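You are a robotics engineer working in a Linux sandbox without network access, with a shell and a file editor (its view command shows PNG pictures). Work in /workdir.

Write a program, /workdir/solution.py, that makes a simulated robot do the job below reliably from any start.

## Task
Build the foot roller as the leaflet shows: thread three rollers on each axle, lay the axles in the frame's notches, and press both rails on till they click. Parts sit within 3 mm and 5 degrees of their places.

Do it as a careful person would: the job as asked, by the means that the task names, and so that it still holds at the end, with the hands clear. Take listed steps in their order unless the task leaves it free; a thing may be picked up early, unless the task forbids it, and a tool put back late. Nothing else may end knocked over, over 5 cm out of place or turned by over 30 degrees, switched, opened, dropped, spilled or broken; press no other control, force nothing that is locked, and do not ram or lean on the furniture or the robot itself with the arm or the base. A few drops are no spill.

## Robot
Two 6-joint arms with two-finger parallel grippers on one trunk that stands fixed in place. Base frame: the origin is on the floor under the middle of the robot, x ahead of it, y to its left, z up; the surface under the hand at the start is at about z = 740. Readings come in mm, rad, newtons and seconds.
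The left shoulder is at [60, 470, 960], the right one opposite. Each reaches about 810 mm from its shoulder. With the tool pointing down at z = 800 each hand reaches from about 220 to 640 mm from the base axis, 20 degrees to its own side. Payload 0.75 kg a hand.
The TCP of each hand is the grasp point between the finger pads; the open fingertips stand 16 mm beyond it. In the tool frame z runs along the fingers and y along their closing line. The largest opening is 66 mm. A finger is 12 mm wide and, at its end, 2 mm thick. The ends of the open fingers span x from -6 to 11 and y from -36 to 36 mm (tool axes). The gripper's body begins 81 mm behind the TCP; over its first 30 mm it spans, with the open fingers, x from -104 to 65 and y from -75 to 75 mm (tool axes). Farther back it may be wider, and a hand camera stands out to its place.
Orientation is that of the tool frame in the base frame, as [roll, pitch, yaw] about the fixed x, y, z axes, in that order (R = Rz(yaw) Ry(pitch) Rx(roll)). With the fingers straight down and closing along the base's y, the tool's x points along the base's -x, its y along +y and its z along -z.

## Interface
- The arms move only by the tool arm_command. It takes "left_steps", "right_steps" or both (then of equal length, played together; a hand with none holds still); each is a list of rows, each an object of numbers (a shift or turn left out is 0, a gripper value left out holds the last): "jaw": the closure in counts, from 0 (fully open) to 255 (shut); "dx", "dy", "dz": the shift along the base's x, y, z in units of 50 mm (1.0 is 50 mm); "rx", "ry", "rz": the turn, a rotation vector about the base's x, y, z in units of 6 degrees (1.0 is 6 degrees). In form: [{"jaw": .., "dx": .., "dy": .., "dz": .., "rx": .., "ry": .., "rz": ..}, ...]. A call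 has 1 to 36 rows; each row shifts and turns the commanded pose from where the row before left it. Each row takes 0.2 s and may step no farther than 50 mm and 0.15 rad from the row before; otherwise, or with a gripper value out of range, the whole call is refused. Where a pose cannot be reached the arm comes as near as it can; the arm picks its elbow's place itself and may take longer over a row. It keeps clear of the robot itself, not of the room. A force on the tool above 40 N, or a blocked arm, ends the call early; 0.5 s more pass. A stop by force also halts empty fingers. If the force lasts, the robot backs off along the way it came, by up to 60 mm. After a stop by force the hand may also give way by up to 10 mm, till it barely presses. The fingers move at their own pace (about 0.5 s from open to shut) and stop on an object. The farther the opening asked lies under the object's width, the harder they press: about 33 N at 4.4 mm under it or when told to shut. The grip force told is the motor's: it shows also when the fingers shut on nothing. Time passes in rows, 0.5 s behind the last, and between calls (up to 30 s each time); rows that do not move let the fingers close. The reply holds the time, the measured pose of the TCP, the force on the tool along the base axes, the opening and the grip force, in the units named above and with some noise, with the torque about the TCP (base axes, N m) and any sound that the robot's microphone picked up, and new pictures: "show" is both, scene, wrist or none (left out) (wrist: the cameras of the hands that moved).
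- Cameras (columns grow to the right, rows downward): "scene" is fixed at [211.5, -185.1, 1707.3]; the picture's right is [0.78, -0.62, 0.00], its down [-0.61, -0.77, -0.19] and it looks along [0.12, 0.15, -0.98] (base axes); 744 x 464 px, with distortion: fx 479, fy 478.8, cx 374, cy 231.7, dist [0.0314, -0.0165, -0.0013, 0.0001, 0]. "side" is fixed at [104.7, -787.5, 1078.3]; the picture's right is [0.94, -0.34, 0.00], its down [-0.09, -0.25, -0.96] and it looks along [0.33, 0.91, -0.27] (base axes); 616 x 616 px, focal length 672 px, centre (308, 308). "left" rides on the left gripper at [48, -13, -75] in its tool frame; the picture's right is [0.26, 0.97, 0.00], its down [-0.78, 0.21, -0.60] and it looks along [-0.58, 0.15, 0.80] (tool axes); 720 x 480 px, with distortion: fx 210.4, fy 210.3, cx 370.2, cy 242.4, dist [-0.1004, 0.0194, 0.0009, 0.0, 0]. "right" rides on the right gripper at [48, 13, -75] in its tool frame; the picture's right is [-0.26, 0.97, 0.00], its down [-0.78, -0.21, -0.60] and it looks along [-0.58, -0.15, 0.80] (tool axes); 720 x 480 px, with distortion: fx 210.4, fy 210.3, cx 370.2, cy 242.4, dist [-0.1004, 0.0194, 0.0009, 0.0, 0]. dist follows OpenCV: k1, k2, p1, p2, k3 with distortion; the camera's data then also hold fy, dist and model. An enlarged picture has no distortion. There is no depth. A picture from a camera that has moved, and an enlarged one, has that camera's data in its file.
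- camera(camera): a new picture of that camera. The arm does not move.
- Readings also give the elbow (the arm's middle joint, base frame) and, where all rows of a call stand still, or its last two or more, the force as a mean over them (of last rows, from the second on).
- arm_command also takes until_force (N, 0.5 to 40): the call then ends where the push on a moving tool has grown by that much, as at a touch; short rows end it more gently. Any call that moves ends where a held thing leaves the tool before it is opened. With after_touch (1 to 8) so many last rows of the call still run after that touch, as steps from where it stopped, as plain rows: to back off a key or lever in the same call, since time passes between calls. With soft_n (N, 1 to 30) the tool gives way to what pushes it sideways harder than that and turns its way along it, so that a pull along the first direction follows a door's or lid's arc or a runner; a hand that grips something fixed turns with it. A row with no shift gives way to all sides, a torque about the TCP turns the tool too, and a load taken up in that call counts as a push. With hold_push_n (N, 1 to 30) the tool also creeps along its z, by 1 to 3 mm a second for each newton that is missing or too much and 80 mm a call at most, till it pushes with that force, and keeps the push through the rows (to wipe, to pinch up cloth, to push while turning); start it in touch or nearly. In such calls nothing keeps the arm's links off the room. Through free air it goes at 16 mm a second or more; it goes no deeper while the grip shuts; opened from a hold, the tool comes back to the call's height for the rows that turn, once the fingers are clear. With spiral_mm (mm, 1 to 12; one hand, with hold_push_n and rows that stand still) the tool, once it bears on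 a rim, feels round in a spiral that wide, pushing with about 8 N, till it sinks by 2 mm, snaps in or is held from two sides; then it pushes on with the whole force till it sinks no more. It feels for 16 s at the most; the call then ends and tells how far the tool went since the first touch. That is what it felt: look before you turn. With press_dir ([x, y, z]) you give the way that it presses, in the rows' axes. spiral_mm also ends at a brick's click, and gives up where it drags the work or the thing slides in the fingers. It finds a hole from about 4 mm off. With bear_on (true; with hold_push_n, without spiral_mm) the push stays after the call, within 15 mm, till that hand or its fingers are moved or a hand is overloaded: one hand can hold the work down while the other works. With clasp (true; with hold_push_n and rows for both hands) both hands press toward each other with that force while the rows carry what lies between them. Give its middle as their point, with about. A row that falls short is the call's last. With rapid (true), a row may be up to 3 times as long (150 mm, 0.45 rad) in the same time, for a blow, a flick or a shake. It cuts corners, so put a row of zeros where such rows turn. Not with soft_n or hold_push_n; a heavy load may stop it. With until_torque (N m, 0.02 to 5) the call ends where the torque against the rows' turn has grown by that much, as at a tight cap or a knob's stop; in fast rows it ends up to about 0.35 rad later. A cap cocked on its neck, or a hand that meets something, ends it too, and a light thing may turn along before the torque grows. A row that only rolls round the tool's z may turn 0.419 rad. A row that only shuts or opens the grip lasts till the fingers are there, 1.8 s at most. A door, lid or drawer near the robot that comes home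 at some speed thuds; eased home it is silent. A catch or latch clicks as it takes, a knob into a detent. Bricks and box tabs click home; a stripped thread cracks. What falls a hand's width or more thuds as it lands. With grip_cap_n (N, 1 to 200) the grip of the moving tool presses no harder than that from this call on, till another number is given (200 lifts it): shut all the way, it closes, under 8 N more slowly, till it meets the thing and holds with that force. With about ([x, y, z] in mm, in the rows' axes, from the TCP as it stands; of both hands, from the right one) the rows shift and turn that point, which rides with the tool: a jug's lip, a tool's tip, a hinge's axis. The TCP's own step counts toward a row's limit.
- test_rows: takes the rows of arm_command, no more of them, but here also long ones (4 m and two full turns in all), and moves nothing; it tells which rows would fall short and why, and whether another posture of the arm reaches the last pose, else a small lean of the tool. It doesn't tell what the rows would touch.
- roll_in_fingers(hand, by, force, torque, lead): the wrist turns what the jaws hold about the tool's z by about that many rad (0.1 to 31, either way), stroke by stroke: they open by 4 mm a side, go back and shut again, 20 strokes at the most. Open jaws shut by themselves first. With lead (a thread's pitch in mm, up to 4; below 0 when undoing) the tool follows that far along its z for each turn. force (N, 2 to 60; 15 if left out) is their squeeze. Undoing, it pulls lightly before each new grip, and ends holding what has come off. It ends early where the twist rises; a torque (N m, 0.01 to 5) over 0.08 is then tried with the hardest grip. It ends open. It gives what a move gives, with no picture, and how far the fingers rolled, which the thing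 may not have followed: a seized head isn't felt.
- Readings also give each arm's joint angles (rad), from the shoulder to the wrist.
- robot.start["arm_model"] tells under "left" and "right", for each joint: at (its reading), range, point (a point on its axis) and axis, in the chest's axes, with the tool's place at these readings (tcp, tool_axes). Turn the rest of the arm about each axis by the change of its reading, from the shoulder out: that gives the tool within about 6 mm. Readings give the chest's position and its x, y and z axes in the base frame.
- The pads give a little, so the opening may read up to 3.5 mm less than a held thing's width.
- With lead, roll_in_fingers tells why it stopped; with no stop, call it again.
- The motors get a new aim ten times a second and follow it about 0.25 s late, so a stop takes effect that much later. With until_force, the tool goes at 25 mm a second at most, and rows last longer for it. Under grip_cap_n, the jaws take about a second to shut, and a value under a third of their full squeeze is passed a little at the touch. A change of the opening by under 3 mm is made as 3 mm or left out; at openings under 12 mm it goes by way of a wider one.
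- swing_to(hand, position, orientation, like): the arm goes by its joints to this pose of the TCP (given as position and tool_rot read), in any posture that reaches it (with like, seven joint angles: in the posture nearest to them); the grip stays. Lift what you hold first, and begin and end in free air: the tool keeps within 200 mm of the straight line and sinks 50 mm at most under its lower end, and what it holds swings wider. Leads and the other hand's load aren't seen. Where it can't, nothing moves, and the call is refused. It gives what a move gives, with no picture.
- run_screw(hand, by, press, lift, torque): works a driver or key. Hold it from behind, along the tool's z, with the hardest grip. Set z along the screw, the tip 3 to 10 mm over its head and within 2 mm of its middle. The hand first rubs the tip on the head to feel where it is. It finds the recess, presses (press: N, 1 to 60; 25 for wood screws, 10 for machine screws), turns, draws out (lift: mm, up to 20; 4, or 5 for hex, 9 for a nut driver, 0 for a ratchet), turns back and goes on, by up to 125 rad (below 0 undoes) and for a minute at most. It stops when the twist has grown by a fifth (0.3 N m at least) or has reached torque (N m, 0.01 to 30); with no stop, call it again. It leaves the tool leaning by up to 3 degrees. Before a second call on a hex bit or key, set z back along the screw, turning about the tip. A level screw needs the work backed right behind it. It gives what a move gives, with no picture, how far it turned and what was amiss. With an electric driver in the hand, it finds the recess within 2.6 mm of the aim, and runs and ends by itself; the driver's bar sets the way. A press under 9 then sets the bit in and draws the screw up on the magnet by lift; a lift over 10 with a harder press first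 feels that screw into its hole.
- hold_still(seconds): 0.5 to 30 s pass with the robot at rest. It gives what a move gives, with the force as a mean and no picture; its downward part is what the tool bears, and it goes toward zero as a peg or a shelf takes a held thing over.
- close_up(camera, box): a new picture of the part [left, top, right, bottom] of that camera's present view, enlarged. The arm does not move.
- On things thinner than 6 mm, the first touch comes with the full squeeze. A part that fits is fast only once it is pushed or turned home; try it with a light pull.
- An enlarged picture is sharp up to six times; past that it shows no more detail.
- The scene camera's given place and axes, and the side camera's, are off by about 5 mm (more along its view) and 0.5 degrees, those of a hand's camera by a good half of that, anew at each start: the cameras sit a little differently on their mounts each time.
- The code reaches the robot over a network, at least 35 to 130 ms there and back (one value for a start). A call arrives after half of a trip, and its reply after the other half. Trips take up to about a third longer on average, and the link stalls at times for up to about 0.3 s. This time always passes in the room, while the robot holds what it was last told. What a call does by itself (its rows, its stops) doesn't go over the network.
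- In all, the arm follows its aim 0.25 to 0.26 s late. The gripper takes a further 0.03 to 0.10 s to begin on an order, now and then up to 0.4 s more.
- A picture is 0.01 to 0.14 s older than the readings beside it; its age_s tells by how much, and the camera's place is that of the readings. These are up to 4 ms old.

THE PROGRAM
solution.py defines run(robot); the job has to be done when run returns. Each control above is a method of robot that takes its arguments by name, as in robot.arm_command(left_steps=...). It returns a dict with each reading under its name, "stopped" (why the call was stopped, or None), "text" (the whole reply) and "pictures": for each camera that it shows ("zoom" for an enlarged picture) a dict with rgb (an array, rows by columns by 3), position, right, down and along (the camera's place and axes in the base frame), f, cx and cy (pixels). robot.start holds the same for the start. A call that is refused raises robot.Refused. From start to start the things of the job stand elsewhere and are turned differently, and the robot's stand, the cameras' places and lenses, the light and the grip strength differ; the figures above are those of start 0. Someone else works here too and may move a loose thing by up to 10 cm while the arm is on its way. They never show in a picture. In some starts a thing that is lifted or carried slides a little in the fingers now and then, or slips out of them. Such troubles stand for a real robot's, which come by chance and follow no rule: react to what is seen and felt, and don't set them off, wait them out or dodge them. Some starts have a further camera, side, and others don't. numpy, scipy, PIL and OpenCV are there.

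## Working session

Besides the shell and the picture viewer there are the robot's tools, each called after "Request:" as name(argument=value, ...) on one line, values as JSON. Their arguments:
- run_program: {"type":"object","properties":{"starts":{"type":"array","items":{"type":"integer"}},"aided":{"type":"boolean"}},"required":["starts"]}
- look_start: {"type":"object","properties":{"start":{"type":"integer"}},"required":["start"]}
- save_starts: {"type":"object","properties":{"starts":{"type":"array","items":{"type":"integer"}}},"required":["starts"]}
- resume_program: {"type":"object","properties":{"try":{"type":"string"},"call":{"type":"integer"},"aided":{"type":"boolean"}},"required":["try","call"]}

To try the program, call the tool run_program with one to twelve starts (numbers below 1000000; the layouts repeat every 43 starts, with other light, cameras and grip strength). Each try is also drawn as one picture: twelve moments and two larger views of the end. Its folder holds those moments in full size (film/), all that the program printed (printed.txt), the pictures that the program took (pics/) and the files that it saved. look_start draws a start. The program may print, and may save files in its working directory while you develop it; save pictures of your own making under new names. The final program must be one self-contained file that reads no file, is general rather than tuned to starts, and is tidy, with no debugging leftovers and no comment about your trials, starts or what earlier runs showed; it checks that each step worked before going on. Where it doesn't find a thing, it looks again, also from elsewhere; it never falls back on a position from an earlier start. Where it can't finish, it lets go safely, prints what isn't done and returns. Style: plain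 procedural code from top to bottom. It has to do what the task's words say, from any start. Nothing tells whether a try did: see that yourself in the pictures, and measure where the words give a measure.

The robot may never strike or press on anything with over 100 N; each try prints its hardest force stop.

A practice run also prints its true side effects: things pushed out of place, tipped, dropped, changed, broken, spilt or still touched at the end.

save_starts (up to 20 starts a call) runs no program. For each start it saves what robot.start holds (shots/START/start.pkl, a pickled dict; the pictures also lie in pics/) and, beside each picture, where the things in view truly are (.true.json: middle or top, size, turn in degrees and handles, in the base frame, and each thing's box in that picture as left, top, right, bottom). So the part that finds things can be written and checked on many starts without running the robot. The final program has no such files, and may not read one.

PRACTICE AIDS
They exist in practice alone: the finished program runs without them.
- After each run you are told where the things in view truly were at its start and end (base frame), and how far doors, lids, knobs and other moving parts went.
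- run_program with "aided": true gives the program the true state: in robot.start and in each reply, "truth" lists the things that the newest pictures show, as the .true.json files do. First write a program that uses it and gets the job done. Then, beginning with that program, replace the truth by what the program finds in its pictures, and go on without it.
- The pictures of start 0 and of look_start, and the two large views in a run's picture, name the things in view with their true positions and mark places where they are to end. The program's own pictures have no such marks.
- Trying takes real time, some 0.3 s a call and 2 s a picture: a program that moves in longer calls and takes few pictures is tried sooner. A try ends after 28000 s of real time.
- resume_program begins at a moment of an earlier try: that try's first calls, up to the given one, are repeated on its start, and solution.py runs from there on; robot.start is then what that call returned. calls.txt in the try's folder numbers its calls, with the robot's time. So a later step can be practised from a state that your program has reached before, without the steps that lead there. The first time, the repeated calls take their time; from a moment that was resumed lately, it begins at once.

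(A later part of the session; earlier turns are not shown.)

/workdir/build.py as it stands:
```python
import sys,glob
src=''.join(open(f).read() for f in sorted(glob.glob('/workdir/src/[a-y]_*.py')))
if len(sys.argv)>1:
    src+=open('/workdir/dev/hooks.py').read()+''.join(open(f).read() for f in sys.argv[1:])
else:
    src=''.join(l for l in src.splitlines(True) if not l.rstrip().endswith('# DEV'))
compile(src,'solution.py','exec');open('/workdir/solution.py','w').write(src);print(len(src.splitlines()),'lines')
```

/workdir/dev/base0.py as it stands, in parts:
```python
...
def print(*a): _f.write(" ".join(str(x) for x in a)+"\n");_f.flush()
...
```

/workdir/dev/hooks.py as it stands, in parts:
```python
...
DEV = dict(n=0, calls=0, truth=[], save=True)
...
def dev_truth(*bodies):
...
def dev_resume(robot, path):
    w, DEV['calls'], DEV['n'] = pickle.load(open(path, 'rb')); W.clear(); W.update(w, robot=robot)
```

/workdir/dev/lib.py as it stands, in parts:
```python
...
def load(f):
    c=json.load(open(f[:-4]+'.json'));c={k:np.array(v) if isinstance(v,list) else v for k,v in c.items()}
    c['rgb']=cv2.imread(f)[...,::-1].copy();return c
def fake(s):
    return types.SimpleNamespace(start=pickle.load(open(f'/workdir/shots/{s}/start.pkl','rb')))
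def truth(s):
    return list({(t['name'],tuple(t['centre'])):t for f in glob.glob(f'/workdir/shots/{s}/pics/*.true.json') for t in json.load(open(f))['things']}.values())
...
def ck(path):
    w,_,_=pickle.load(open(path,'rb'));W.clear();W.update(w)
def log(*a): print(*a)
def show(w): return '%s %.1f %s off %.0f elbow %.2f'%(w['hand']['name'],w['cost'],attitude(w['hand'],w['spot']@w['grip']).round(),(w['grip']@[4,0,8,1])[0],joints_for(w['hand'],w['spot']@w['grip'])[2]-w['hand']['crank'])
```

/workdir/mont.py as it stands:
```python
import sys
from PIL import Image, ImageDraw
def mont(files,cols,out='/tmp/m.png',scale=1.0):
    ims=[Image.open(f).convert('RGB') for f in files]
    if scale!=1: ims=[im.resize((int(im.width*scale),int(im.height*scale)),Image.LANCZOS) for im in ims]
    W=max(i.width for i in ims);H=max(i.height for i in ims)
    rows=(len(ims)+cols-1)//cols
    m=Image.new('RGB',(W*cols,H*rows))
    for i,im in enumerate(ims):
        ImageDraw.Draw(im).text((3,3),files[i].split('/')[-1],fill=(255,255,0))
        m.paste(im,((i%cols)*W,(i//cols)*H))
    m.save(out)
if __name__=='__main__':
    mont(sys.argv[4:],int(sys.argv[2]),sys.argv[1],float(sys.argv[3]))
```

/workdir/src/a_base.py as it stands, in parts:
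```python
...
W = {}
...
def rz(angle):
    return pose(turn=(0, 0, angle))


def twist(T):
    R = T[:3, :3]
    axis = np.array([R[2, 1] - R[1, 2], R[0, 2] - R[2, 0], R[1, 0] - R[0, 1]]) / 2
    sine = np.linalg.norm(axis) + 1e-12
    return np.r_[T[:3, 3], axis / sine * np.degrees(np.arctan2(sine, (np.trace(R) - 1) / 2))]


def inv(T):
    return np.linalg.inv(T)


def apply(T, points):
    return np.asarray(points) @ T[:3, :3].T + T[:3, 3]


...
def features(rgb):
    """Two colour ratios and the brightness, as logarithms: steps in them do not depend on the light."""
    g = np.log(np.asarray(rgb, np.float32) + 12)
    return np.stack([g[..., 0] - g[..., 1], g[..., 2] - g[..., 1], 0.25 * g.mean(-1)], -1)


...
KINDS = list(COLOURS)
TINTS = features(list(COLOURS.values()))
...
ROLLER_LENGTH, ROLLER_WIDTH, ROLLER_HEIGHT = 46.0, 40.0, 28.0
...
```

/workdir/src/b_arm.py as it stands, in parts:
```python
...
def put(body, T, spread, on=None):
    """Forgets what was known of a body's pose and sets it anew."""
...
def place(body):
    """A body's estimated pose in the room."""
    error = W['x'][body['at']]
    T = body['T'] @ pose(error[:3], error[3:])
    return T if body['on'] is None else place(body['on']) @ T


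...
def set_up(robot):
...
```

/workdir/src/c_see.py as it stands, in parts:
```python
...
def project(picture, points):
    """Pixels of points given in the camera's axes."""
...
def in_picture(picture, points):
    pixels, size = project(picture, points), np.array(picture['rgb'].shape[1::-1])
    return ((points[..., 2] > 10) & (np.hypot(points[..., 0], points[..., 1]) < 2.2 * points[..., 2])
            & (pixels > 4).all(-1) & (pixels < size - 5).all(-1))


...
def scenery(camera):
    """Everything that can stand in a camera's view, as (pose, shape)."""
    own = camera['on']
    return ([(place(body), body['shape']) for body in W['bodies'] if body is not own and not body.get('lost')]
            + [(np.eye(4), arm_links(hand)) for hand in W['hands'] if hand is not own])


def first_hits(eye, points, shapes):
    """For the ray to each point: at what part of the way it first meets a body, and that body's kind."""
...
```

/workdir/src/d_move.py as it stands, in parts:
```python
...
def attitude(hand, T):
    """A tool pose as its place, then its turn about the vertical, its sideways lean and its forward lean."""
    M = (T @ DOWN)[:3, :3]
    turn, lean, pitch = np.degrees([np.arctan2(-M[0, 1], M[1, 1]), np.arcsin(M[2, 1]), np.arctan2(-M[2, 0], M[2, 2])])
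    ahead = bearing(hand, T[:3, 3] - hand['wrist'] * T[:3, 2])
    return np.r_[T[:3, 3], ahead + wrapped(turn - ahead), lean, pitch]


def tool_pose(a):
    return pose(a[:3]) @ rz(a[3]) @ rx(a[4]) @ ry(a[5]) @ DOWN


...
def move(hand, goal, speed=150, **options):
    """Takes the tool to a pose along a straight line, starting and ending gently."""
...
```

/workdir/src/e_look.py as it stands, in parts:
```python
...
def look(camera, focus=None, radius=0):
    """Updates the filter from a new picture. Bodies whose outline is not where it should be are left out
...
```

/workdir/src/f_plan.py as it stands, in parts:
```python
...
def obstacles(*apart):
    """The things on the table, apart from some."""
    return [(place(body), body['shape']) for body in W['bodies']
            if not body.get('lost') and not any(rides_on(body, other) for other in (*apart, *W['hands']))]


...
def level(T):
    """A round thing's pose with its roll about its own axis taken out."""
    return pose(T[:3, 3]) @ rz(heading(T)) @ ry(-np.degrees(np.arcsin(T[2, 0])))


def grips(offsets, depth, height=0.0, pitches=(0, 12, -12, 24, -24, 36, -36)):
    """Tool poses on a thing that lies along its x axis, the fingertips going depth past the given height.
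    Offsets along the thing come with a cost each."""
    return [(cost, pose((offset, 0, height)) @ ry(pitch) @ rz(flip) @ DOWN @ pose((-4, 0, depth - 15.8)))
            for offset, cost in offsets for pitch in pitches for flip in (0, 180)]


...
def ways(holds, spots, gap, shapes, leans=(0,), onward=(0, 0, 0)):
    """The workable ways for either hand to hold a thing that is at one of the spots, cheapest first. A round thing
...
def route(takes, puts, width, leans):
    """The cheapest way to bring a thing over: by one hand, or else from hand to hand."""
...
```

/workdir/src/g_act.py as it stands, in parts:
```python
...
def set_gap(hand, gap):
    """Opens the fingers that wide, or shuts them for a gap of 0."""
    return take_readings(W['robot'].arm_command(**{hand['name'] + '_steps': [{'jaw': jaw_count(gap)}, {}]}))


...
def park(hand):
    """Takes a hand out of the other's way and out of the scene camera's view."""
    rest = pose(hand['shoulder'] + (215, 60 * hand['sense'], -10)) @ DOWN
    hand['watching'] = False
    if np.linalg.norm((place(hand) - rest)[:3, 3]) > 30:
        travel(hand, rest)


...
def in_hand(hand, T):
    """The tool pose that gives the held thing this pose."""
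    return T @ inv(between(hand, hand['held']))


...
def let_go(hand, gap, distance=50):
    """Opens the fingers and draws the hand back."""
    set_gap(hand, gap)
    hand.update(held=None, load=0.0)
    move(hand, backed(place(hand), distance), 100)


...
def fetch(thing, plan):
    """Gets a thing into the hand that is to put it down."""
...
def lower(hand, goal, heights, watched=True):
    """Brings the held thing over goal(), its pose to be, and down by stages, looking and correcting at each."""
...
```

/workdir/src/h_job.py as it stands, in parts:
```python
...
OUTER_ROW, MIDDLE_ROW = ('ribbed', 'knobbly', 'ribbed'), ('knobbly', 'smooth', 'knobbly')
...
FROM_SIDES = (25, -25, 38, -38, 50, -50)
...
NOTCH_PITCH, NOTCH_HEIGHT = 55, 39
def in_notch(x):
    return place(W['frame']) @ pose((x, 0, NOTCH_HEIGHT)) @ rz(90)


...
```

```bash
cd /workdir && grep -v "look\|HELD" runs/025_start28/out.txt | cut -c1-200; ls runs/025_start28/pics | head
```

```text
  6 -200 90 0 0 762 (230, "the arm would meet the robot's") mine [255]
  7 -200 90 0 0 770 (230, "the arm would meet the robot's") mine [255]
  8 -200 90 0 0 780 (230, "the arm would meet the robot's") mine [235]
  9 -200 90 10 0 762 (220, "the arm would meet the robot's") mine [225]
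 10 -200 90 20 0 762 (215, "the arm would meet the robot's") mine [215]
 11 -200 90 10 20 762 (225, "the arm would meet the robot's") mine [240]
 12 -200 90 10 -20 762 (225, "the arm would meet the robot's") mine [240]
 13 -200 90 0 20 762 (245, "the arm would meet the robot's") mine [255]
 14 -200 90 0 -20 762 (245, "the arm would meet the robot's") mine [255]
 15 -200 0 0 0 762 (200, "the arm would meet the robot's") mine [240]
 16 -400 90 0 0 762 (230, "the arm would meet the robot's") mine [255]
 17 -400 90 0 0 770 (230, "the arm would meet the robot's") mine [255]
 18 -400 90 0 0 780 (230, "the arm would meet the robot's") mine [235]
 19 -400 90 10 0 762 (220, "the arm would meet the robot's") mine [225]
 20 -400 90 20 0 762 (215, "the arm would meet the robot's") mine [215]
 21 -400 90 10 20 762 (225, "the arm would meet the robot's") mine [240]
 22 -400 90 10 -20 762 (225, "the arm would meet the robot's") mine [240]
 23 -400 90 0 20 762 (245, "the arm would meet the robot's") mine [255]
 24 -400 90 0 -20 762 (245, "the arm would meet the robot's") mine [255]
 25 -400 0 0 0 762 (205, "the arm would meet the robot's") mine [240]
 36 errors [-1.7 -0.2 -0.1 5.2 -0.4 2.5] [-0.2 2.2 -0.1 -5.3] [0.3 3.2 1.3] [-0.5 1.9 -4.2 -0.1 -0.1 0.1]
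 45 errors [-0.7 0.3 0.1 1.4 1.5 0.4] [ 0.1 -2.2 1. 3.1] [ 1.8 -0.4 0.7] [ 0.6 0.6 4.6 0.1 -0.1 -0.1]
 50 gap 15.8
 50 TRUE frame [567.0, -68.0, 766.0] -93.0 0 est-true [-0.4 0.3 0.2] hd -93.0 pitch -0.0
 51 [16.7 12.9 -6.7]
 51 TRUE frame [549.0, -71.0, 766.0] -94.0 0 est-true [-0.7 -0.3 0. ] hd -93.6 pitch 0.1
 52 [15.4 11.9 -7.6]
 52 TRUE frame [530.0, -73.0, 766.0] -94.0 0 est-true [-0.8 0.1 0.1] hd -93.8 pitch 0.2
 53 [13.5 11.8 -7. ]
 53 TRUE frame [506.0, -73.0, 766.0] -94.0 0 est-true [-0.3 0.3 -0.2] hd -93.7 pitch 0.2
 57 TRUE frame [506.0, -73.0, 766.0] -94.0 0 est-true [-0.3 0.3 -0.2] hd -93.7 pitch 0.2
000_left.json
000_left.png
000_right.json
000_right.png
000_scene.json
000_scene.png
000_side.json
000_side.png
004_scene.json
004_scene.png
```

```bash
cd /workdir && cat > dev/x9.py <<'E'
import re
def rows_to(T0, Ts):
    rows = []
    for T in Ts:
        step = np.r_[(T - T0)[:3, 3] / 50, twist(T @ inv(T0))[3:] / 6]
        rows.append(dict(zip(('dx', 'dy', 'dz', 'rx', 'ry', 'rz'), step.tolist()))); T0 = T
    return rows
def main(robot):
    dev_resume(robot, '/workdir/runs/024_start1/ck_threaded_402.pkl'); L, R = W['hands']
    park(R); set_gap(R, 26)
    for turn, lean, pitch, z in ((90, 0, 0, 762), (90, 10, 0, 762), (90, 20, 0, 762), (90, 30, 0, 762)):
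        Ts = [tool_pose(np.array([300, -200, 900, turn, lean, pitch]))] + [tool_pose(np.array([x, -200, z, turn, lean, pitch])) for x in range(300, 130, -5)]
        r = robot.test_rows(right_steps=rows_to(R['aim'], Ts))
        m = re.search(r'row (\d+): ([^;]*)', r['text'])
        log(turn, lean, pitch, z, m and (310 - 5 * int(m.group(1)), m.group(2)[:30]))
    rack = place(W['rack'])[:3, 3]
    notches = sorted((-NOTCH_PITCH, NOTCH_PITCH), key=lambda x: -np.linalg.norm(in_notch(x)[:3, 3] - L['shoulder']))
    for x, row, offs, poffs in ((notches[0], OUTER_ROW, [(-34, 0), (34, 0)], [(0, 0)]), (0, MIDDLE_ROW, [(-46, 0), (46, 0)], [(0, 0)]), (notches[1], OUTER_ROW, [(-13, 0), (13, 0)], [(-13, 0), (13, 0)])):
        axle = next(axle for axle in W['axles'] if axle['row'] == row and axle['on'] is not W['frame'])
        shapes = obstacles(axle)
        takes = [w for w in ways(grips(offs, 8), [level(place(axle))], 54, shapes) if w['hand'] is L]
        puts = [w for w in ways(grips(poffs, 8), [in_notch(x), in_notch(x) @ rz(180)], 48, shapes, (0, 12, -12, 24, -24, 36, -36)) if w['hand'] is R]
        plan = route(takes, puts, ROLLER_WIDTH, FROM_SIDES + (62, -62, 75, -75))
        side = inv(in_notch(x)) @ plan['put']['spot']
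        hand = fetch(axle, plan)
        lower(hand, lambda: in_notch(x) @ side, [30, 13])
        dev_truth(*[r for r in W['rollers'] if r['on'] is axle], W['frame'])  # DEV
        move(hand, in_hand(hand, in_notch(x) @ side), 40)
        log('  down', twist(inv(in_notch(x) @ side) @ place(axle)))  # DEV
        put(axle, inv(place(W['frame'])) @ in_notch(x) @ side, (2, 1, 2, 0.01, 1.5, 0.5), W['frame'])
        let_go(hand, 48)
        look(hand['camera'])
        dev_truth(axle, *[r for r in W['rollers'] if r['on'] is axle], W['frame'])  # DEV
E
python3 build.py dev/x9.py; python3 - <<'E'
exec(open('dev/lib.py').read())
ck('runs/024_start1/ck_threaded_402.pkl');L,R=W['hands']
x=55;axle=W['axles'][0];shapes=obstacles(axle)
for offs,poffs in (([(-34, 0), (34, 0)], [(0, 0)]),([(-46, 0), (46, 0)], [(0, 0)]),([(-13, 0), (13, 0)], [(-13, 0), (13, 0)])):
    t=time.time()
    takes = [w for w in ways(grips(offs, 8), [level(place(axle))], 54, shapes) if w['hand'] is L]
    puts = [w for w in ways(grips(poffs, 8), [in_notch(x), in_notch(x) @ rz(180)], 48, shapes, (0, 12, -12, 24, -24, 36, -36)) if w['hand'] is R]
    plan = route(takes, puts, ROLLER_WIDTH, FROM_SIDES + (62, -62, 75, -75))
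    print(plan['cost'],time.time()-t)
    if 'take' in plan: print(show(plan['take']),show(plan['put']),attitude(L,plan['given']@plan['take']['grip']),attitude(R,plan['taken']@plan['put']['grip']))
E
```

```text
1242 lines
8.424331450194327 3.8754186630249023
left 1.3 [ 436.  155.  773. -180.   -0.   24.] off -34 elbow 1.56 right 0.8 [ 470. -136.  786.    0.   12.   12.] off -0 elbow 0.95 [ 290.48  -10.78  874.33 -160.     38.     24.  ] [336.63  -2.04 875.36  20.    38.    12.  ]
8.156873526985487 3.827772855758667
left 1.3 [ 424.  155.  773. -180.   -0.   24.] off -46 elbow 1.60 right 0.8 [ 470. -136.  786.    0.   12.   12.] off -0 elbow 0.95 [ 279.2   -14.89  874.33 -160.     38.     24.  ] [336.63  -2.04 875.36  20.    38.    12.  ]
9.036132619913252 4.3802032470703125
left 1.3 [ 457.  155.  773. -180.   -0.   24.] off -13 elbow 1.49 right 0.8 [ 483. -136.  786.    0.   12.   12.] off 13 elbow 0.87 [ 310.21   -3.6   874.33 -160.     38.     24.  ] [348.85   2.41 875.36  20.    38.    12.  ]
```

Request:
resume_program(try="runs/024_start1", call=402, aided=true)

```text
start 1: the program ran to its end; ended at 557 s after 18 calls; force stops 0; side effects: none; picture: runs/026_start1/film.png
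truly, at the start (base frame, mm): roller frame middle [465.0, -80.0, 766.0], turned -90.0 degrees; roller axle middle [420.0, -231.0, 762.0], turned -90.0 degrees; ribbed roller middle [352.0, 225.0, 768.0], turned -90.0 degrees; knobbly roller middle [352.0, 155.0, 768.0], turned -90.0 degrees; ribbed roller middle [430.0, 225.0, 768.0], turned -90.0 degrees; roller axle middle [420.0, -271.0, 762.0], turned -90.0 degrees; knobbly roller middle [430.0, 155.0, 768.0], turned -90.0 degrees; smooth roller middle [508.0, 225.0, 768.0], turned -90.0 degrees; knobbly roller middle [430.0, 85.0, 768.0], turned -90.0 degrees; roller axle middle [420.0, -307.0, 762.0], turned -90.0 degrees; ribbed roller middle [508.0, 155.0, 768.0], turned -90.0 degrees; knobbly roller middle [508.0, 85.0, 768.0], turned -90.0 degrees; ribbed roller middle [352.0, 85.0, 768.0], turned -90.0 degrees; keeper rail middle [286.0, -113.0, 747.0], turned -99.0 degrees; keeper rail middle [349.0, -174.0, 747.0], turned 85.0 degrees; leaflet middle [689.0, -50.0, 873.0], turned -89.0 degrees
truly, at the end (base frame, mm): roller frame middle [465.0, -80.0, 766.0], turned -90.0 degrees; roller axle middle [472.0, 155.0, 767.0], turned 90.0 degrees; ribbed roller middle [425.0, 155.0, 768.0], turned -90.0 degrees; knobbly roller middle [476.0, 225.0, 768.0], turned -90.0 degrees; ribbed roller middle [522.0, 225.0, 768.0], turned -90.0 degrees; roller axle middle [477.0, 225.0, 767.0], turned -90.0 degrees; knobbly roller middle [472.0, 155.0, 768.0], turned -90.0 degrees; smooth roller middle [476.0, 85.0, 768.0], turned -90.0 degrees; knobbly roller middle [430.0, 85.0, 768.0], turned -90.0 degrees; roller axle middle [477.0, 85.0, 767.0], turned -90.0 degrees; ribbed roller middle [520.0, 155.0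, 768.0], turned -90.0 degrees; knobbly roller middle [522.0, 85.0, 768.0], turned -90.0 degrees; ribbed roller middle [430.0, 225.0, 768.0], turned -90.0 degrees; keeper rail middle [286.0, -113.0, 747.0], turned -99.0 degrees; keeper rail middle [349.0, -174.0, 747.0], turned 85.0 degrees; star knob middle [335.0, -495.0, 750.0], turned 90.0 degrees

    ~~~~~^^^^^^^^^^^^^^^^^^^^^^^^^^^^^^^^^^^^^^^^^^^^^^^^^^^^^^^^^^^^^^^^^^^^^^^^^^^^^^^^^^^^^^^^^
  File "solution.py", line 533, in drive
    raise Trouble(reply['stopped'])
<run_path>.Trouble: stopped in row 7 (left hand): the held thing left the tool; the commanded pose is now the measured one
```

```bash
cd /workdir; d=$(ls -d runs/* | tail -1); echo $d; grep -v "look" $d/out.txt | cut -c1-170 | awk '/HELD/{n++; if(n%3) next} {print}' | head -90
```

```text
runs/026_start1
404 90 0 0 762 (215, "the arm would meet the robot's")
405 90 10 0 762 (205, "the arm would meet the robot's")
406 90 20 0 762 (195, "the arm would meet the robot's")
407 90 30 0 762 (195, "the arm would meet the robot's")
407 PLAN axle cost 8.4 take left[ 436. 155. 773. -180. -0. 24.] off -34 put right[ 470. -136. 786. 0. 12. 12.] off -0 give left[ 290. -11. 874. -160. 38. 24.] off -34 rig
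419 grasp left axle miss [ 0.2 0.3 -1.1] gap 38.9
420 STOP stopped in row 7 (left hand): the held thing left the tool; the commanded pose is now the measured one
420 Traceback (most recent call last): File "solution.py", line 1187, in run try: main(Spy(robot)) ~~~~^^^^^^^^^^^^ File "solution.py", line 1234, in main hand = fetch(ax
```

```bash
cd /workdir && python3 - <<'E'
p='dev/x9.py'; s=open(p).read()
i=s.index("    for turn, lean"); j=s.index("    rack = place")
s=s[:i]+s[j:]
s=s.replace("""        hand = fetch(axle, plan)
""","""        was = axle['T']
        try: hand = fetch(axle, plan)
        except Trouble as e:
            log('trouble', e)
            put(axle, was, (4, .5, .5, .01, .3, .3), W['rack']); let_go(L, 54); look(L['camera'])
            hand = fetch(axle, plan)
""")
open(p,'w').write(s)
E
python3 build.py dev/x9.py
```

```text
1242 lines
```

Request:
resume_program(try="runs/024_start1", call=402, aided=true)

```text
start 1: the program ran to its end; ended at 641 s after 69 calls; force stops 0; side effects: none; picture: runs/027_start1/film.png
truly, at the start (base frame, mm): roller frame middle [465.0, -80.0, 766.0], turned -90.0 degrees; roller axle middle [420.0, -231.0, 762.0], turned -90.0 degrees; ribbed roller middle [352.0, 225.0, 768.0], turned -90.0 degrees; knobbly roller middle [352.0, 155.0, 768.0], turned -90.0 degrees; ribbed roller middle [430.0, 225.0, 768.0], turned -90.0 degrees; roller axle middle [420.0, -271.0, 762.0], turned -90.0 degrees; knobbly roller middle [430.0, 155.0, 768.0], turned -90.0 degrees; smooth roller middle [508.0, 225.0, 768.0], turned -90.0 degrees; knobbly roller middle [430.0, 85.0, 768.0], turned -90.0 degrees; roller axle middle [420.0, -307.0, 762.0], turned -90.0 degrees; ribbed roller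 middle [508.0, 155.0, 768.0], turned -90.0 degrees; knobbly roller middle [508.0, 85.0, 768.0], turned -90.0 degrees; ribbed roller middle [352.0, 85.0, 768.0], turned -90.0 degrees; keeper rail middle [286.0, -113.0, 747.0], turned -99.0 degrees; keeper rail middle [349.0, -174.0, 747.0], turned 85.0 degrees; leaflet middle [689.0, -50.0, 873.0], turned -89.0 degrees
truly, at the end (base frame, mm): roller frame middle [465.0, -80.0, 766.0], turned -90.0 degrees; roller axle middle [466.0, -134.0, 779.0], turned -90.0 degrees; ribbed roller middle [420.0, -134.0, 778.0], turned -90.0 degrees; knobbly roller middle [476.0, 225.0, 768.0], turned -90.0 degrees; ribbed roller middle [522.0, 225.0, 768.0], turned -90.0 degrees; roller axle middle [477.0, 225.0, 767.0], turned -90.0 degrees; knobbly roller middle [466.0, -134.0, 778.0], turned -90.0 degrees; smooth roller middle [361.0, 126.0, 776.0], turned 33.0 degrees; knobbly roller middle [384.0, 86.0, 777.0], turned 31.0 degrees; roller axle middle [359.0, 128.0, 776.0], turned 31.0 degrees; ribbed roller middle [512.0, -135.0, 778.0], turned -90.0 degrees; knobbly roller middle [336.0, 167.0, 776.0], turned 33.0 degrees; ribbed roller middle [430.0, 225.0, 768.0], turned -90.0 degrees; keeper rail middle [286.0, -113.0, 747.0], turned -99.0 degrees; keeper rail middle [349.0, -174.0, 747.0], turned 85.0 degrees; star knob middle [335.0, -495.0, 750.0], turned 90.0 degrees
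ne 819, in let_go
    move(hand, backed(place(hand), distance), 100)
    ~~~~^^^^^^^^^^^^^^^^^^^^^^^^^^^^^^^^^^^^^^^^^^
  File "solution.py", line 553, in move
    raise Trouble(f"the {hand['name']} hand did not get where it was sent")
<run_path>.Trouble: the left hand did not get where it was sent
```

```bash
cd /workdir; d=$(ls -d runs/* | tail -1); echo $d; grep -v "look" $d/out.txt | cut -c1-150 | awk '/HELD/{n++; if(n%3) next} {print}' | head -90
```

```text
runs/027_start1
403 PLAN axle cost 8.4 take left[ 436. 155. 773. -180. -0. 24.] off -34 put right[ 470. -136. 786. 0. 12. 12.] off -0 give left[ 290. -11. 874. -160. 
414 grasp left axle miss [ 0.3 0.2 -0.3] gap 38.9
419 HELD axle t 561 [34.3 0.7 22.5] tilt 88 est-true [ 0.7 0.3 -1.4] pitch -0.7 gap 38.9
419 TRUE axle [329.0, 0.0, 870.0] -72.0 88 est-true [ 0.7 0.3 -1.4] hd 19.5 pitch -0.7
423 HELD axle t 568 [34.5 0.6 22.6] tilt 89 est-true [ 0.6 0.2 -1.3] pitch -0.9 gap 38.9
427 HELD axle t 572 [34. 1. 22.7] tilt 88 est-true [ 0.8 0.8 -1.3] pitch -1.2 gap 38.9
430 HELD axle t 575 [34.6 -0.7 23. ] tilt 88 est-true [ 0.7 -0.6 -0.3] pitch -1.2 gap 38.9
430 grasp right axle miss [ 0.1 -0.9 -0.1] gap 38.9
433 TRUE axle [329.0, -2.0, 870.0] -71.0 88 est-true [-0.5 0.6 0.4] hd 19.8 pitch -1.4
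434 HELD axle t 580 [ 4.1 -0.4 7.4] tilt 88 est-true [-0.6 0.7 -0.6] pitch -1.4 gap 38.9
436 post [459.4 -18. 847.5 -81.2 0. -48. ] 3.5
437 HELD axle t 595 [3.9 0. 9.1] tilt 90 est-true [-0.2 -0.3 0.7] pitch 0.2 gap 38.9
444 over 30 [ 0.2 0. 0.3 -0.3 0.1 -0.2]
444 TRUE axle [464.0, -135.0, 810.0] -90.0 90 est-true [ 1.1 0.3 -0.2] hd -0.1 pitch -0.1
449 HELD axle t 601 [ 4.4 -1.2 8.2] tilt 90 est-true [ 0.4 1.1 -0.6] pitch -0.1 gap 38.9
451 over 13 [-0.1 -0.1 0.9 0.1 -0.2 -0. ]
451 TRUE axle [464.0, -135.0, 793.0] -90.0 91 est-true [0.7 0. 0.3] hd -0.0 pitch 0.2
451 TRUE ribbed [419.0, -135.0, 792.0] -91.0 91 est-true [-1.5 0. 1.1] hd 0.0 pitch 0.2
451 TRUE knobbly [465.0, -135.0, 794.0] -91.0 91 est-true [-1.2 0.1 -0.6] hd 0.0 pitch 0.2
451 TRUE ribbed [511.0, -136.0, 793.0] -92.0 91 est-true [-1.6 1. 0.4] hd -0.0 pitch 0.2
451 TRUE frame [465.0, -80.0, 766.0] -90.0 0 est-true [-0.2 0.4 0.5] hd -89.9 pitch -0.1
452 HELD axle t 604 [ 4. -0.5 8.6] tilt 90 est-true [ 0.1 0.3 -0.3] pitch 0.1 gap 38.9
452 down [ 1.3 1.2 1. -0.2 -0.1 -0.1]
455 TRUE axle [466.0, -134.0, 779.0] -90.0 90 est-true [ 0.4 -0.3 -0.7] hd -0.1 pitch 0.6
455 TRUE ribbed [420.0, -134.0, 778.0] -90.0 90 est-true [-0.8 -0.2 -0.2] hd -0.1 pitch 0.6
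455 TRUE knobbly [466.0, -134.0, 778.0] -90.0 90 est-true [-0.5 -0.2 0.3] hd -0.1 pitch 0.6
455 TRUE ribbed [512.0, -135.0, 778.0] -90.0 90 est-true [-0.9 0.6 0.7] hd -0.1 pitch 0.6
455 TRUE frame [465.0, -80.0, 766.0] -90.0 0 est-true [-0.2 0.4 0.5] hd -89.9 pitch -0.1
455 PLAN axle cost 8.5 take left[ 424. 85. 773. -180. -0. 24.] off -46 put right[467. -80. 788. 0. 0. -12.] off -0 give left[378. 21. 874. 20. -38. 24
465 grasp left axle miss [-0.6 -0.1 0.2] gap 38.9
468 HELD axle t 636 [43.2 1.7 27.2] tilt 87 est-true [-1.3 1.5 2.4] pitch -0.9 gap 38.9
469 trouble the left hand did not get where it was sent
```

```bash
cd /workdir && grep PLAN runs/027_start1/out.txt | tail -1; python3 - <<'E'
import pickle,numpy as np
np.set_printoptions(precision=2,suppress=True,linewidth=170)
D=pickle.load(open('runs/027_start1/drives.pkl','rb'))
for d in D:
    if 466<=d['n']<=470:
        print(d['n'],d['rows'],'q0',d['q0'],'goal',d['path'][-1],'got',d.get('q'),d.get('force'))
        if d['n']==469: print(d['path'][::max(1,len(d['path'])//10)])
E
sed -n 60,70p runs/027_start1/calls.txt
```

```text
455 PLAN axle cost 8.5 take left[ 424. 85. 773. -180. -0. 24.] off -46 put right[467. -80. 788. 0. 0. -12.] off -0 give left[378. 21. 874. 20. -38. 24.] off -46 right[334. -4. 877. 20. 38. -12.] off -0
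466 7 q0 [ 0.9   0.73  1.53 -0.47  0.71 -1.86] goal [ 0.9   0.62  1.51 -0.41  0.82 -1.95] got [ 0.9   0.63  1.51 -0.41  0.82 -1.94] [  0.7  -0.8 -10.7]
467 3 q0 [ 0.9   0.63  1.51 -0.41  0.82 -1.94] goal [ 0.9   0.58  1.48 -0.38  0.89 -1.98] got [ 0.9   0.58  1.48 -0.38  0.89 -1.98] [  0.4   0.5 -10. ]
468 42 q0 [ 0.9   0.58  1.48 -0.38  0.89 -1.98] goal [0.69 0.6  1.51 1.   0.91 0.34] got [ 0.78  1.07  0.61  0.24  1.95 -0.41] [ 24.2 -23.6  -4.7]
60 85.6 s arm_command
61 85.7 s camera
62 87.4 s arm_command
63 88.4 s arm_command
64 89.4 s arm_command
65 89.5 s camera
66 91.2 s arm_command
67 92.3 s arm_command
68 93.3 s arm_command
69 94.3 s arm_command
70 96.0 s arm_command
```

```bash
cd /workdir && ls runs/024_start0/pics | head -40 | tr '\n' ' '; python3 - <<'E'
import json,glob
for f in glob.glob('shots/1/pics/*.true.json'):
    for t in json.load(open(f))['things']:
        if t['name'] in('leaflet',): print(t)
E
python3 mont.py /tmp/m.png 2 1 runs/025_start28/pics/004_scene.png runs/024_start0/pics/003_scene.png runs/024_start0/pics/024_zoom.png runs/024_start0/pics/025_zoom.png
```

```text
000_left.json 000_left.png 000_right.json 000_right.png 000_scene.json 000_scene.png 000_side.json 000_side.png 004_scene.json 004_scene.png 005_left.json 005_left.png 006_right.json 006_right.png 008_left.json 008_left.png 011_left.json 011_left.png 013_left.json 013_left.png 016_left.json 016_left.png 020_right.json 020_right.png 022_right.json 022_right.png 025_right.json 025_right.png 027_right.json 027_right.png 030_zoom.json 030_zoom.png 031_zoom.json 031_zoom.png 034_left.json 034_left.png 043_left.json 043_left.png 046_left.json 046_left.png {'name': 'leaflet', 'centre': [689.0, -50.0, 873.0], 'size': [420.0, 193.0, 265.0], 'yaw': -89.0, 'tilt': 0, 'foot_top_z': [740.0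, 1005.0], 'box': [0, 185, 194, 465]}
{'name': 'leaflet', 'centre': [689.0, -50.0, 873.0], 'size': [420.0, 193.0, 265.0], 'yaw': -89.0, 'tilt': 0, 'foot_top_z': [740.0, 1005.0], 'box': [450, 131, 591, 394]}
{'name': 'leaflet', 'centre': [689.0, -50.0, 873.0], 'size': [420.0, 193.0, 265.0], 'yaw': -89.0, 'tilt': 0, 'foot_top_z': [740.0, 1005.0], 'box': [364, 241, 603, 411]}
{'name': 'leaflet', 'centre': [689.0, -50.0, 873.0], 'size': [420.0, 193.0, 265.0], 'yaw': -89.0, 'tilt': 0, 'foot_top_z': [740.0, 1005.0], 'box': [150, 244, 355, 386]}Traceback (most recent call last):
  File "/workdir/mont.py", line 14, in <module>
    mont(sys.argv[4:],int(sys.argv[2]),sys.argv[1],float(sys.argv[3]))
    ~~~~^^^^^^^^^^^^^^^^^^^^^^^^^^^^^^^^^^^^^^^^^^^^^^^^^^^^^^^^^^^^^^
  File "/workdir/mont.py", line 4, in mont
    ims=[Image.open(f).convert('RGB') for f in files]
         ~~~~~~~~~~^^^
    fp = builtins.open(filename, "rb")
FileNotFoundError: [Errno 2] No such file or directory: 'runs/024_start0/pics/003_scene.png'
```

View /tmp/m.png

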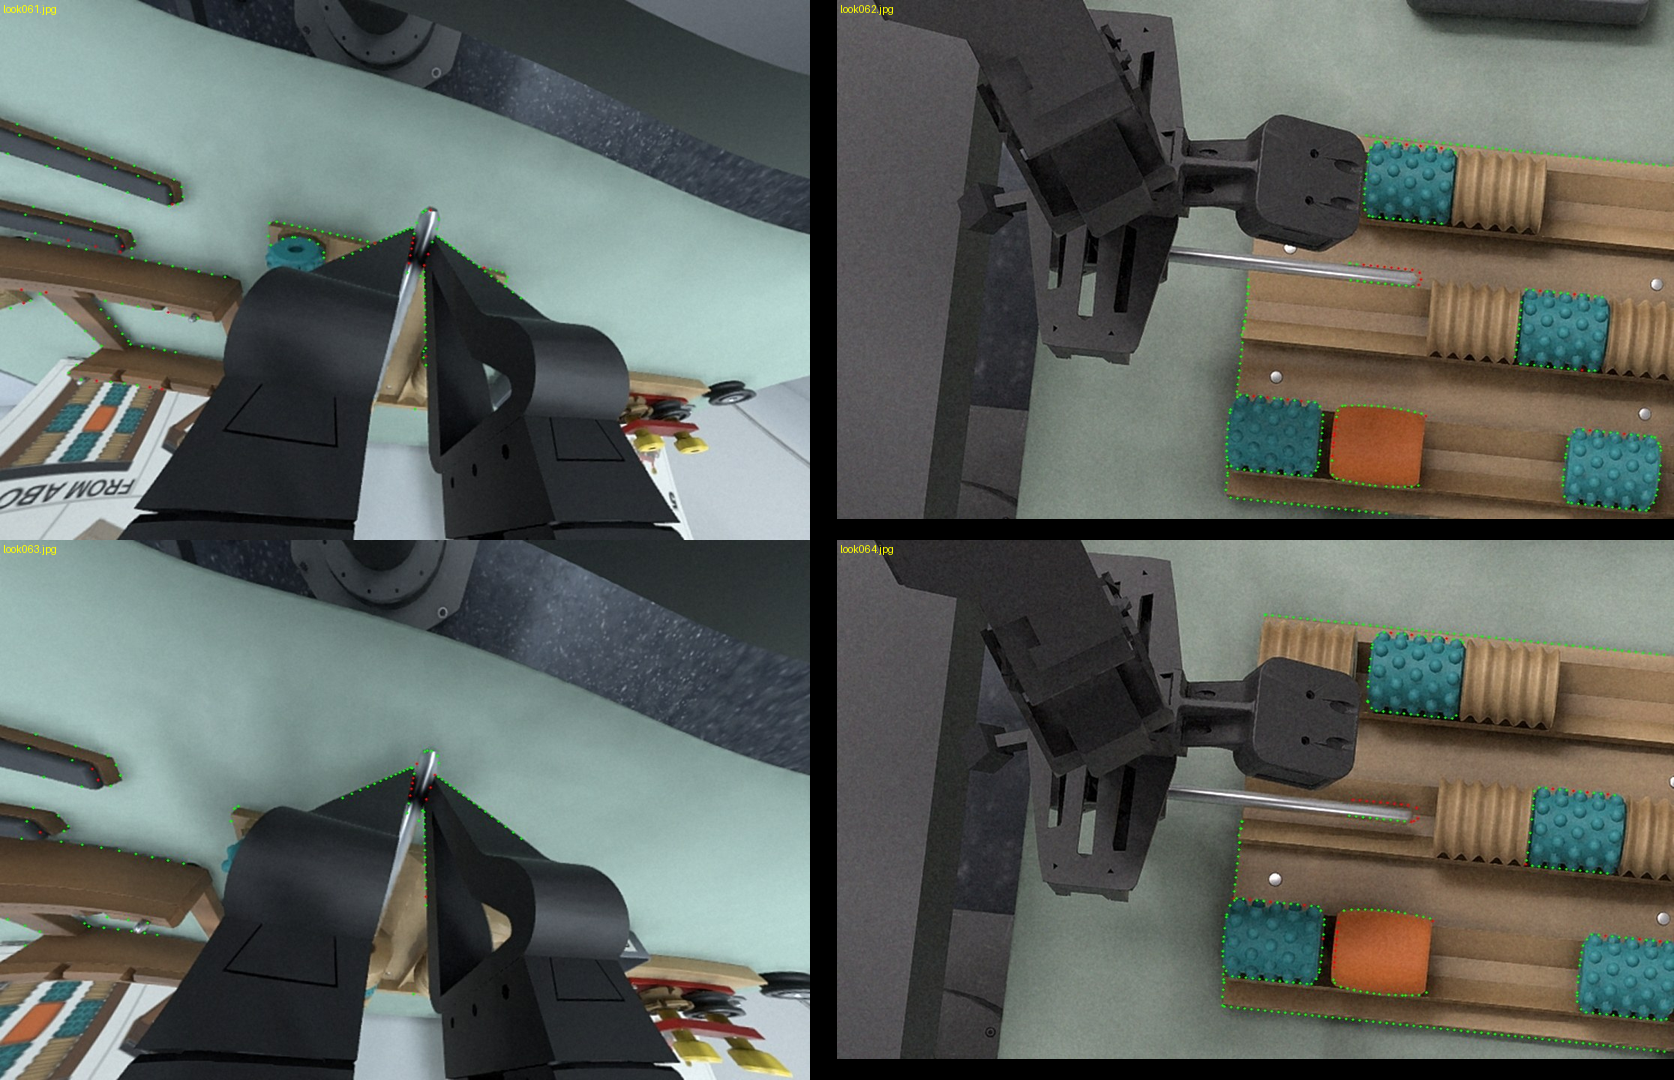

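```bash
cd /workdir && python3 mont.py /tmp/m.png 2 0.9 runs/025_start28/pics/004_scene.png runs/024_start0/pics/004_scene.png runs/024_start1/pics/004_scene.png runs/024_start0/pics/030_zoom.png
```

```text
(no output)
```

View /tmp/m.png

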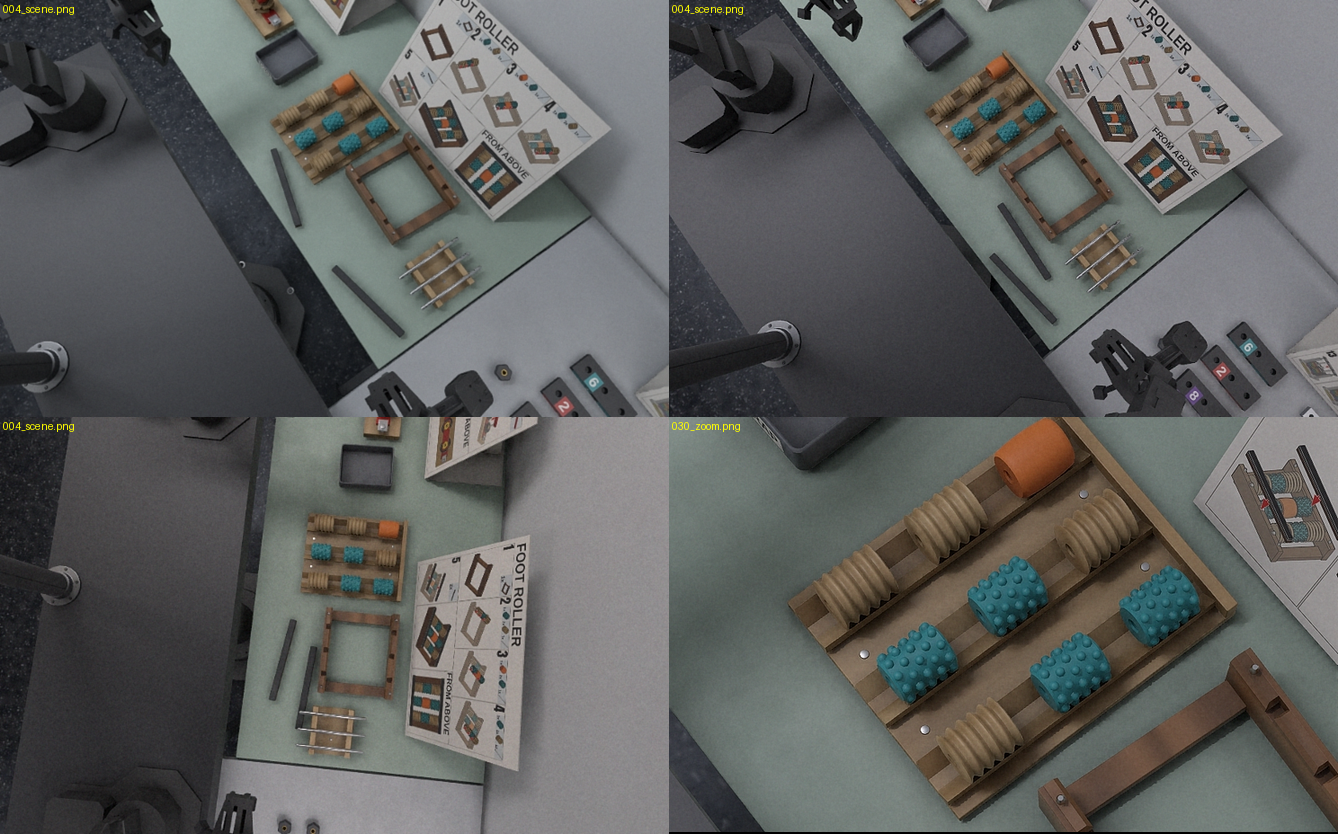

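```bash
cd /workdir && cat > dev/col.py <<'E'
exec(open('dev/lib.py').read())
S={}
for s in range(46):
    r=fake(s);set_up(r);T=truth(s)
    pic=r.start['pictures']['scene'];C=place(W['scene']);F=cv2.GaussianBlur(features(pic['rgb']),(0,0),.5)
    def at(P):
        P=np.array(P,float);h,_=first_hits(C[:3,3],P,scenery(W['scene']));P=P[(h>1)&in_picture(pic,apply(inv(C),P))]
        if not len(P): return np.zeros((0,3))
        u=project(pic,apply(inv(C),P)).round().astype(int);return F[u[:,1],u[:,0]]
    G=at([(x,y,740) for x in range(200,700,8) for y in range(-400,450,8)]);g=-G[:,0]-G[:,1];lo,hi=np.percentile(g,(80,92));mat=np.median(G[(g>=lo)&(g<=hi)],0)
    S.setdefault('matabs',[]).append(mat)
    for t in T:
        n=t['name'];c=np.array(t['centre']);R=rz(t['yaw'])[:3,:3]
        if n.endswith(' roller'): v=at([c+(a,b,12) for a in(-8,0,8) for b in(-6,0,6)])
        elif n in('keeper rail','roller frame','roller axle'):
            if n=='keeper rail': L=[[c+R@(a,o,7) for a in range(-80,81,20)] for o in range(-14,15,2)]
            elif n=='roller axle': L=[[c+(a,o,2) for a in (-74,-66,-58,58,66,74)] for o in range(-14,15,2)]
            else: L=[[c+R@(a,79+o,18) for a in range(-80,81,20)] for o in range(-14,15,2)]
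            L=[at(l) for l in L];L=[np.median(l,0) for l in L if len(l)>3]
            if len(L)<15: continue
            v=np.array([max(L,key=lambda l:np.linalg.norm((l-mat)*(1,1,n!='roller axle')))])
        else: continue
        if len(v): S.setdefault(n,[]).append(np.median(v,0)-mat+TINTS[0])
for k,v in S.items(): v=np.array(v);print(k,len(v),np.median(v,0),np.percentile(v,10,0),np.percentile(v,90,0))
print(dict(zip(KINDS,TINTS.round(2).tolist())))
E
python3 dev/col.py
```

```text
matabs 46 [-0.11 -0.05  1.22] [-0.14 -0.08  1.2 ] [-0.08 -0.01  1.25]
knobbly roller 182 [-0.68  0.02  1.21] [-0.72  0.01  1.17] [-0.61  0.03  1.23]
ribbed roller 167 [ 0.13 -0.27  1.25] [ 0.11 -0.3   1.22] [ 0.14 -0.25  1.29]
smooth roller 42 [ 0.45 -0.49  1.25] [ 0.42 -0.54  1.21] [ 0.47 -0.44  1.27]
roller frame 38 [ 0.21 -0.25  1.15] [ 0.19 -0.28  1.1 ] [ 0.22 -0.22  1.17]
roller axle 54 [-0.05 -0.02  1.3 ] [-0.06 -0.04  1.26] [-0.04 -0.02  1.33]
keeper rail 67 [-0.03 -0.04  1.08] [-0.06 -0.09  1.01] [0.01 0.01 1.13]
{'mat': [-0.11999999731779099, -0.09000000357627869, 1.2799999713897705], 'wood': [0.20000000298023224, -0.3100000023841858, 1.2100000381469727], 'brown': [0.33000001311302185, -0.27000001072883606, 1.1100000143051147], 'teal': [-0.9900000095367432, 0.07999999821186066, 1.1299999952316284], 'orange': [0.6600000262260437, -0.6700000166893005, 1.190000057220459], 'black': [-0.019999999552965164, 0.05000000074505806, 1.0499999523162842], 'steel': [-0.009999999776482582, 0.029999999329447746, 1.25], 'unknown': [0.0, 0.0, 0.6200000047683716]}
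```

```bash
cd /workdir && python3 - <<'E'
import re,numpy as np,collections
S=collections.defaultdict(list)
for f in ('runs/024_start0/out.txt','runs/024_start1/out.txt','runs/027_start1/out.txt'):
    for l in open(f):
        if ' look ' not in l: continue
        w=l.split();cam='scene' if w[3]=='scene' else 'own' if w[4]=='f210' or int(w[4][1:])<230 else 'post'
        seen=collections.Counter()
        for t in w[5:]:
            n,r=t.split(':');m,s=map(int,r.split('/'))
            if s>=10:S[n,cam].append(m/s)
for k in sorted(S): print(k,len(S[k]),np.percentile(S[k],(0,2,10,50)).round(2))
E
grep " x \|push" runs/024_start0/out.txt | cut -c1-110 | head -24
```

```text
('ax', 'own') 112 [0.   0.22 0.42 0.81]
('ax', 'post') 18 [0.22 0.22 0.24 0.45]
('ax', 'scene') 32 [0.38 0.39 0.45 0.76]
('fi', 'own') 424 [0.33 0.57 0.71 0.89]
('fi', 'post') 96 [0.17 0.24 0.4  0.91]
('fi', 'scene') 21 [0.3  0.33 0.46 0.86]
('fr', 'own') 178 [0.45 0.65 0.86 0.95]
('fr', 'post') 21 [0.17 0.31 0.55 0.68]
('fr', 'scene') 41 [0.83 0.84 0.85 0.95]
('kn', 'own') 287 [0.5  0.65 0.85 1.  ]
('kn', 'post') 55 [0.25 0.5  0.57 0.76]
('kn', 'scene') 137 [0.6  0.74 0.83 0.95]
('ra', 'own') 309 [0.38 0.49 0.74 0.97]
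('ra', 'post') 39 [0.55 0.6  0.71 0.97]
('ra', 'scene') 92 [0.24 0.25 0.37 0.97]
('ri', 'own') 129 [0.33 0.43 0.59 0.84]
('ri', 'post') 59 [0.24 0.41 0.55 0.75]
('ri', 'scene') 60 [0.3  0.45 0.6  0.85]
('sm', 'own') 113 [0.31 0.57 0.84 0.97]
('sm', 'post') 18 [0.56 0.57 0.62 0.96]
('sm', 'scene') 35 [0.75 0.8  0.85 0.95]
('st', 'own') 72 [0.65 0.72 0.79 0.95]
('st', 'post') 7 [0.92 0.92 0.93 0.98]
('st', 'scene') 11 [0.85 0.87 0.96 1.  ]
 30 push -71.0 [ 2. -2.2 -1.4 -0.1 0.2 -0.5]
 31 push -67.0 [-0. 0.3 0.5 -0.2 -0. 0.1]
 32 push -65.0 [-0.7 0.2 0.1 -0.1 -0.3 -0. ]
 85 push -71.0 [-1.6 1.3 0. 0.1 0.3 -0.2]
 86 push -67.0 [-1. 0.4 -1. 0.3 0.2 -0.2]
 87 push -65.0 [ 0.6 -0.7 -0.7 -0.2 -0. 0.1]
144 push -71.0 [-1. 0.4 -1.8 0.1 0.2 -0.3]
145 push -67.0 [-1. -0.4 -0.8 0.2 0. 0. ]
146 push -65.0 [ 0.6 -0. -0.3 -0.3 -0.2 0.1]
178 push -29.0 [-1.5 -0.2 0.6 -0.2 0.1 -0.6]
179 push -25.0 [-0.9 0.4 -1.1 -0.1 0. 0.3]
180 push -23.0 [-1.6 -0.2 -0.2 0.2 0.4 -0.1]
230 x -94 [-0.1 -0.6 -0.7 -0. 0.2 0.7] [-5.3 8.1 2.7]
231 x -78 [-0.4 0.2 -0.6 0.2 -0.2 -0.2] [-6.1 7. 3.3]
232 x -61 [ 0.5 -0.3 -0.8 -0.1 -0.2 0.1] [-6.6 8.3 2.7]
233 x -45 [-0.7 0.1 -1.1 -0.3 0.3 -0.3] [-6.9 8.9 2.9]
234 x -28 [-0.6 0. 0.3 -0.2 0.2 -0.2] [-7. 8.2 2.9]
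235 x -12 [ 0.8 -0.5 -0.9 -0. 0.1 0. ] [-8. 9.1 3.8]
249 push -40.0 [-2.6 0.8 -0.8 0.1 0.4 -0.2]
250 push -36.0 [-0.2 1.2 -0.6 0.1 -0. 0.2]
251 push -34.0 [ 0. 0.5 -0.1 0.1 -0.1 0.1]
263 push -29.0 [-1.1 0. -1.5 -0. 0.2 0. ]
264 push -25.0 [ 0. -1.8 -0.1 -0.3 0.2 -0.3]
265 push -23.0 [-1.4 -0.7 -0.4 0. -0.2 0. ]
```

```bash
cd /workdir && grep " look " runs/024_start0/out.txt | awk '$1>520 && $1<550' | cut -c1-120; cd runs/024_start0; python3 ../../mont.py /tmp/m.png 2 0.75 look147.jpg look149.jpg look150.jpg look153.jpg
```

```text
525 look 144 left f662 fi:52/52 fi:84/88 fi:18/19 fi:16/17 fr:129/189 ra:36/40 st:15/16 ra:115/184 ri:33/33 kn:10/12 ri:
526 look 145 right f210 fi:0/3 fi:15/25 fi:24/29 fr:42/45 ra:12/12 st:18/19 ra:22/24 ra:86/96 ri:12/22 kn:16/17 sm:11/13
527 look 146 scene f1604 fi:7/13 fr:61/61 ra:62/63 st:21/21 ra:1/7 ri:9/10 ri:15/20 kn:9/9
529 look 147 left f680 fi:40/41 fi:69/76 fi:15/20 fi:14/15 fr:147/215 ra:33/35 st:19/19 ra:118/193 ri:13/14 kn:10/15 ri:
530 look 148 right f210 fi:16/25 fi:28/29 fr:39/45 ra:10/10 st:17/18 ra:19/22 ra:88/94 ri:13/29 kn:16/17 sm:10/10 kn:13/
531 look 149 scene f1639 fi:7/13 fr:57/65 ra:54/54 st:19/19 ra:4/16 ri:13/18 ri:17/24 kn:15/18
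534 look 150 left f692 fi:34/35 fi:61/65 fi:15/17 fi:10/11 fr:149/225 ra:35/40 st:16/17 ra:152/211 ri:4/6 kn:19/21 ri:18
535 look 151 right f210 fi:20/25 fi:24/29 fr:40/45 ra:10/10 st:14/14 ra:15/22 ra:74/96 ri:12/34 kn:18/24 sm:10/11 kn:11/
536 look 152 scene f1664 fi:6/12 fr:55/65 ra:48/48 st:18/18 ra:6/18 ri:12/18 ri:18/30 kn:20/23
546 look 153 left f564 fi:42/45 fi:58/59 fi:20/24 fi:11/17 fr:122/136 ra:48/48 st:23/23 ra:116/133 ri:16/18 kn:15/17 ri:
547 look 154 right f210 fi:28/35 fi:29/36 fr:44/48 ra:19/19 st:19/20 ra:23/25 ra:55/116 ri:11/25 kn:14/14 sm:11/13 kn:14
```

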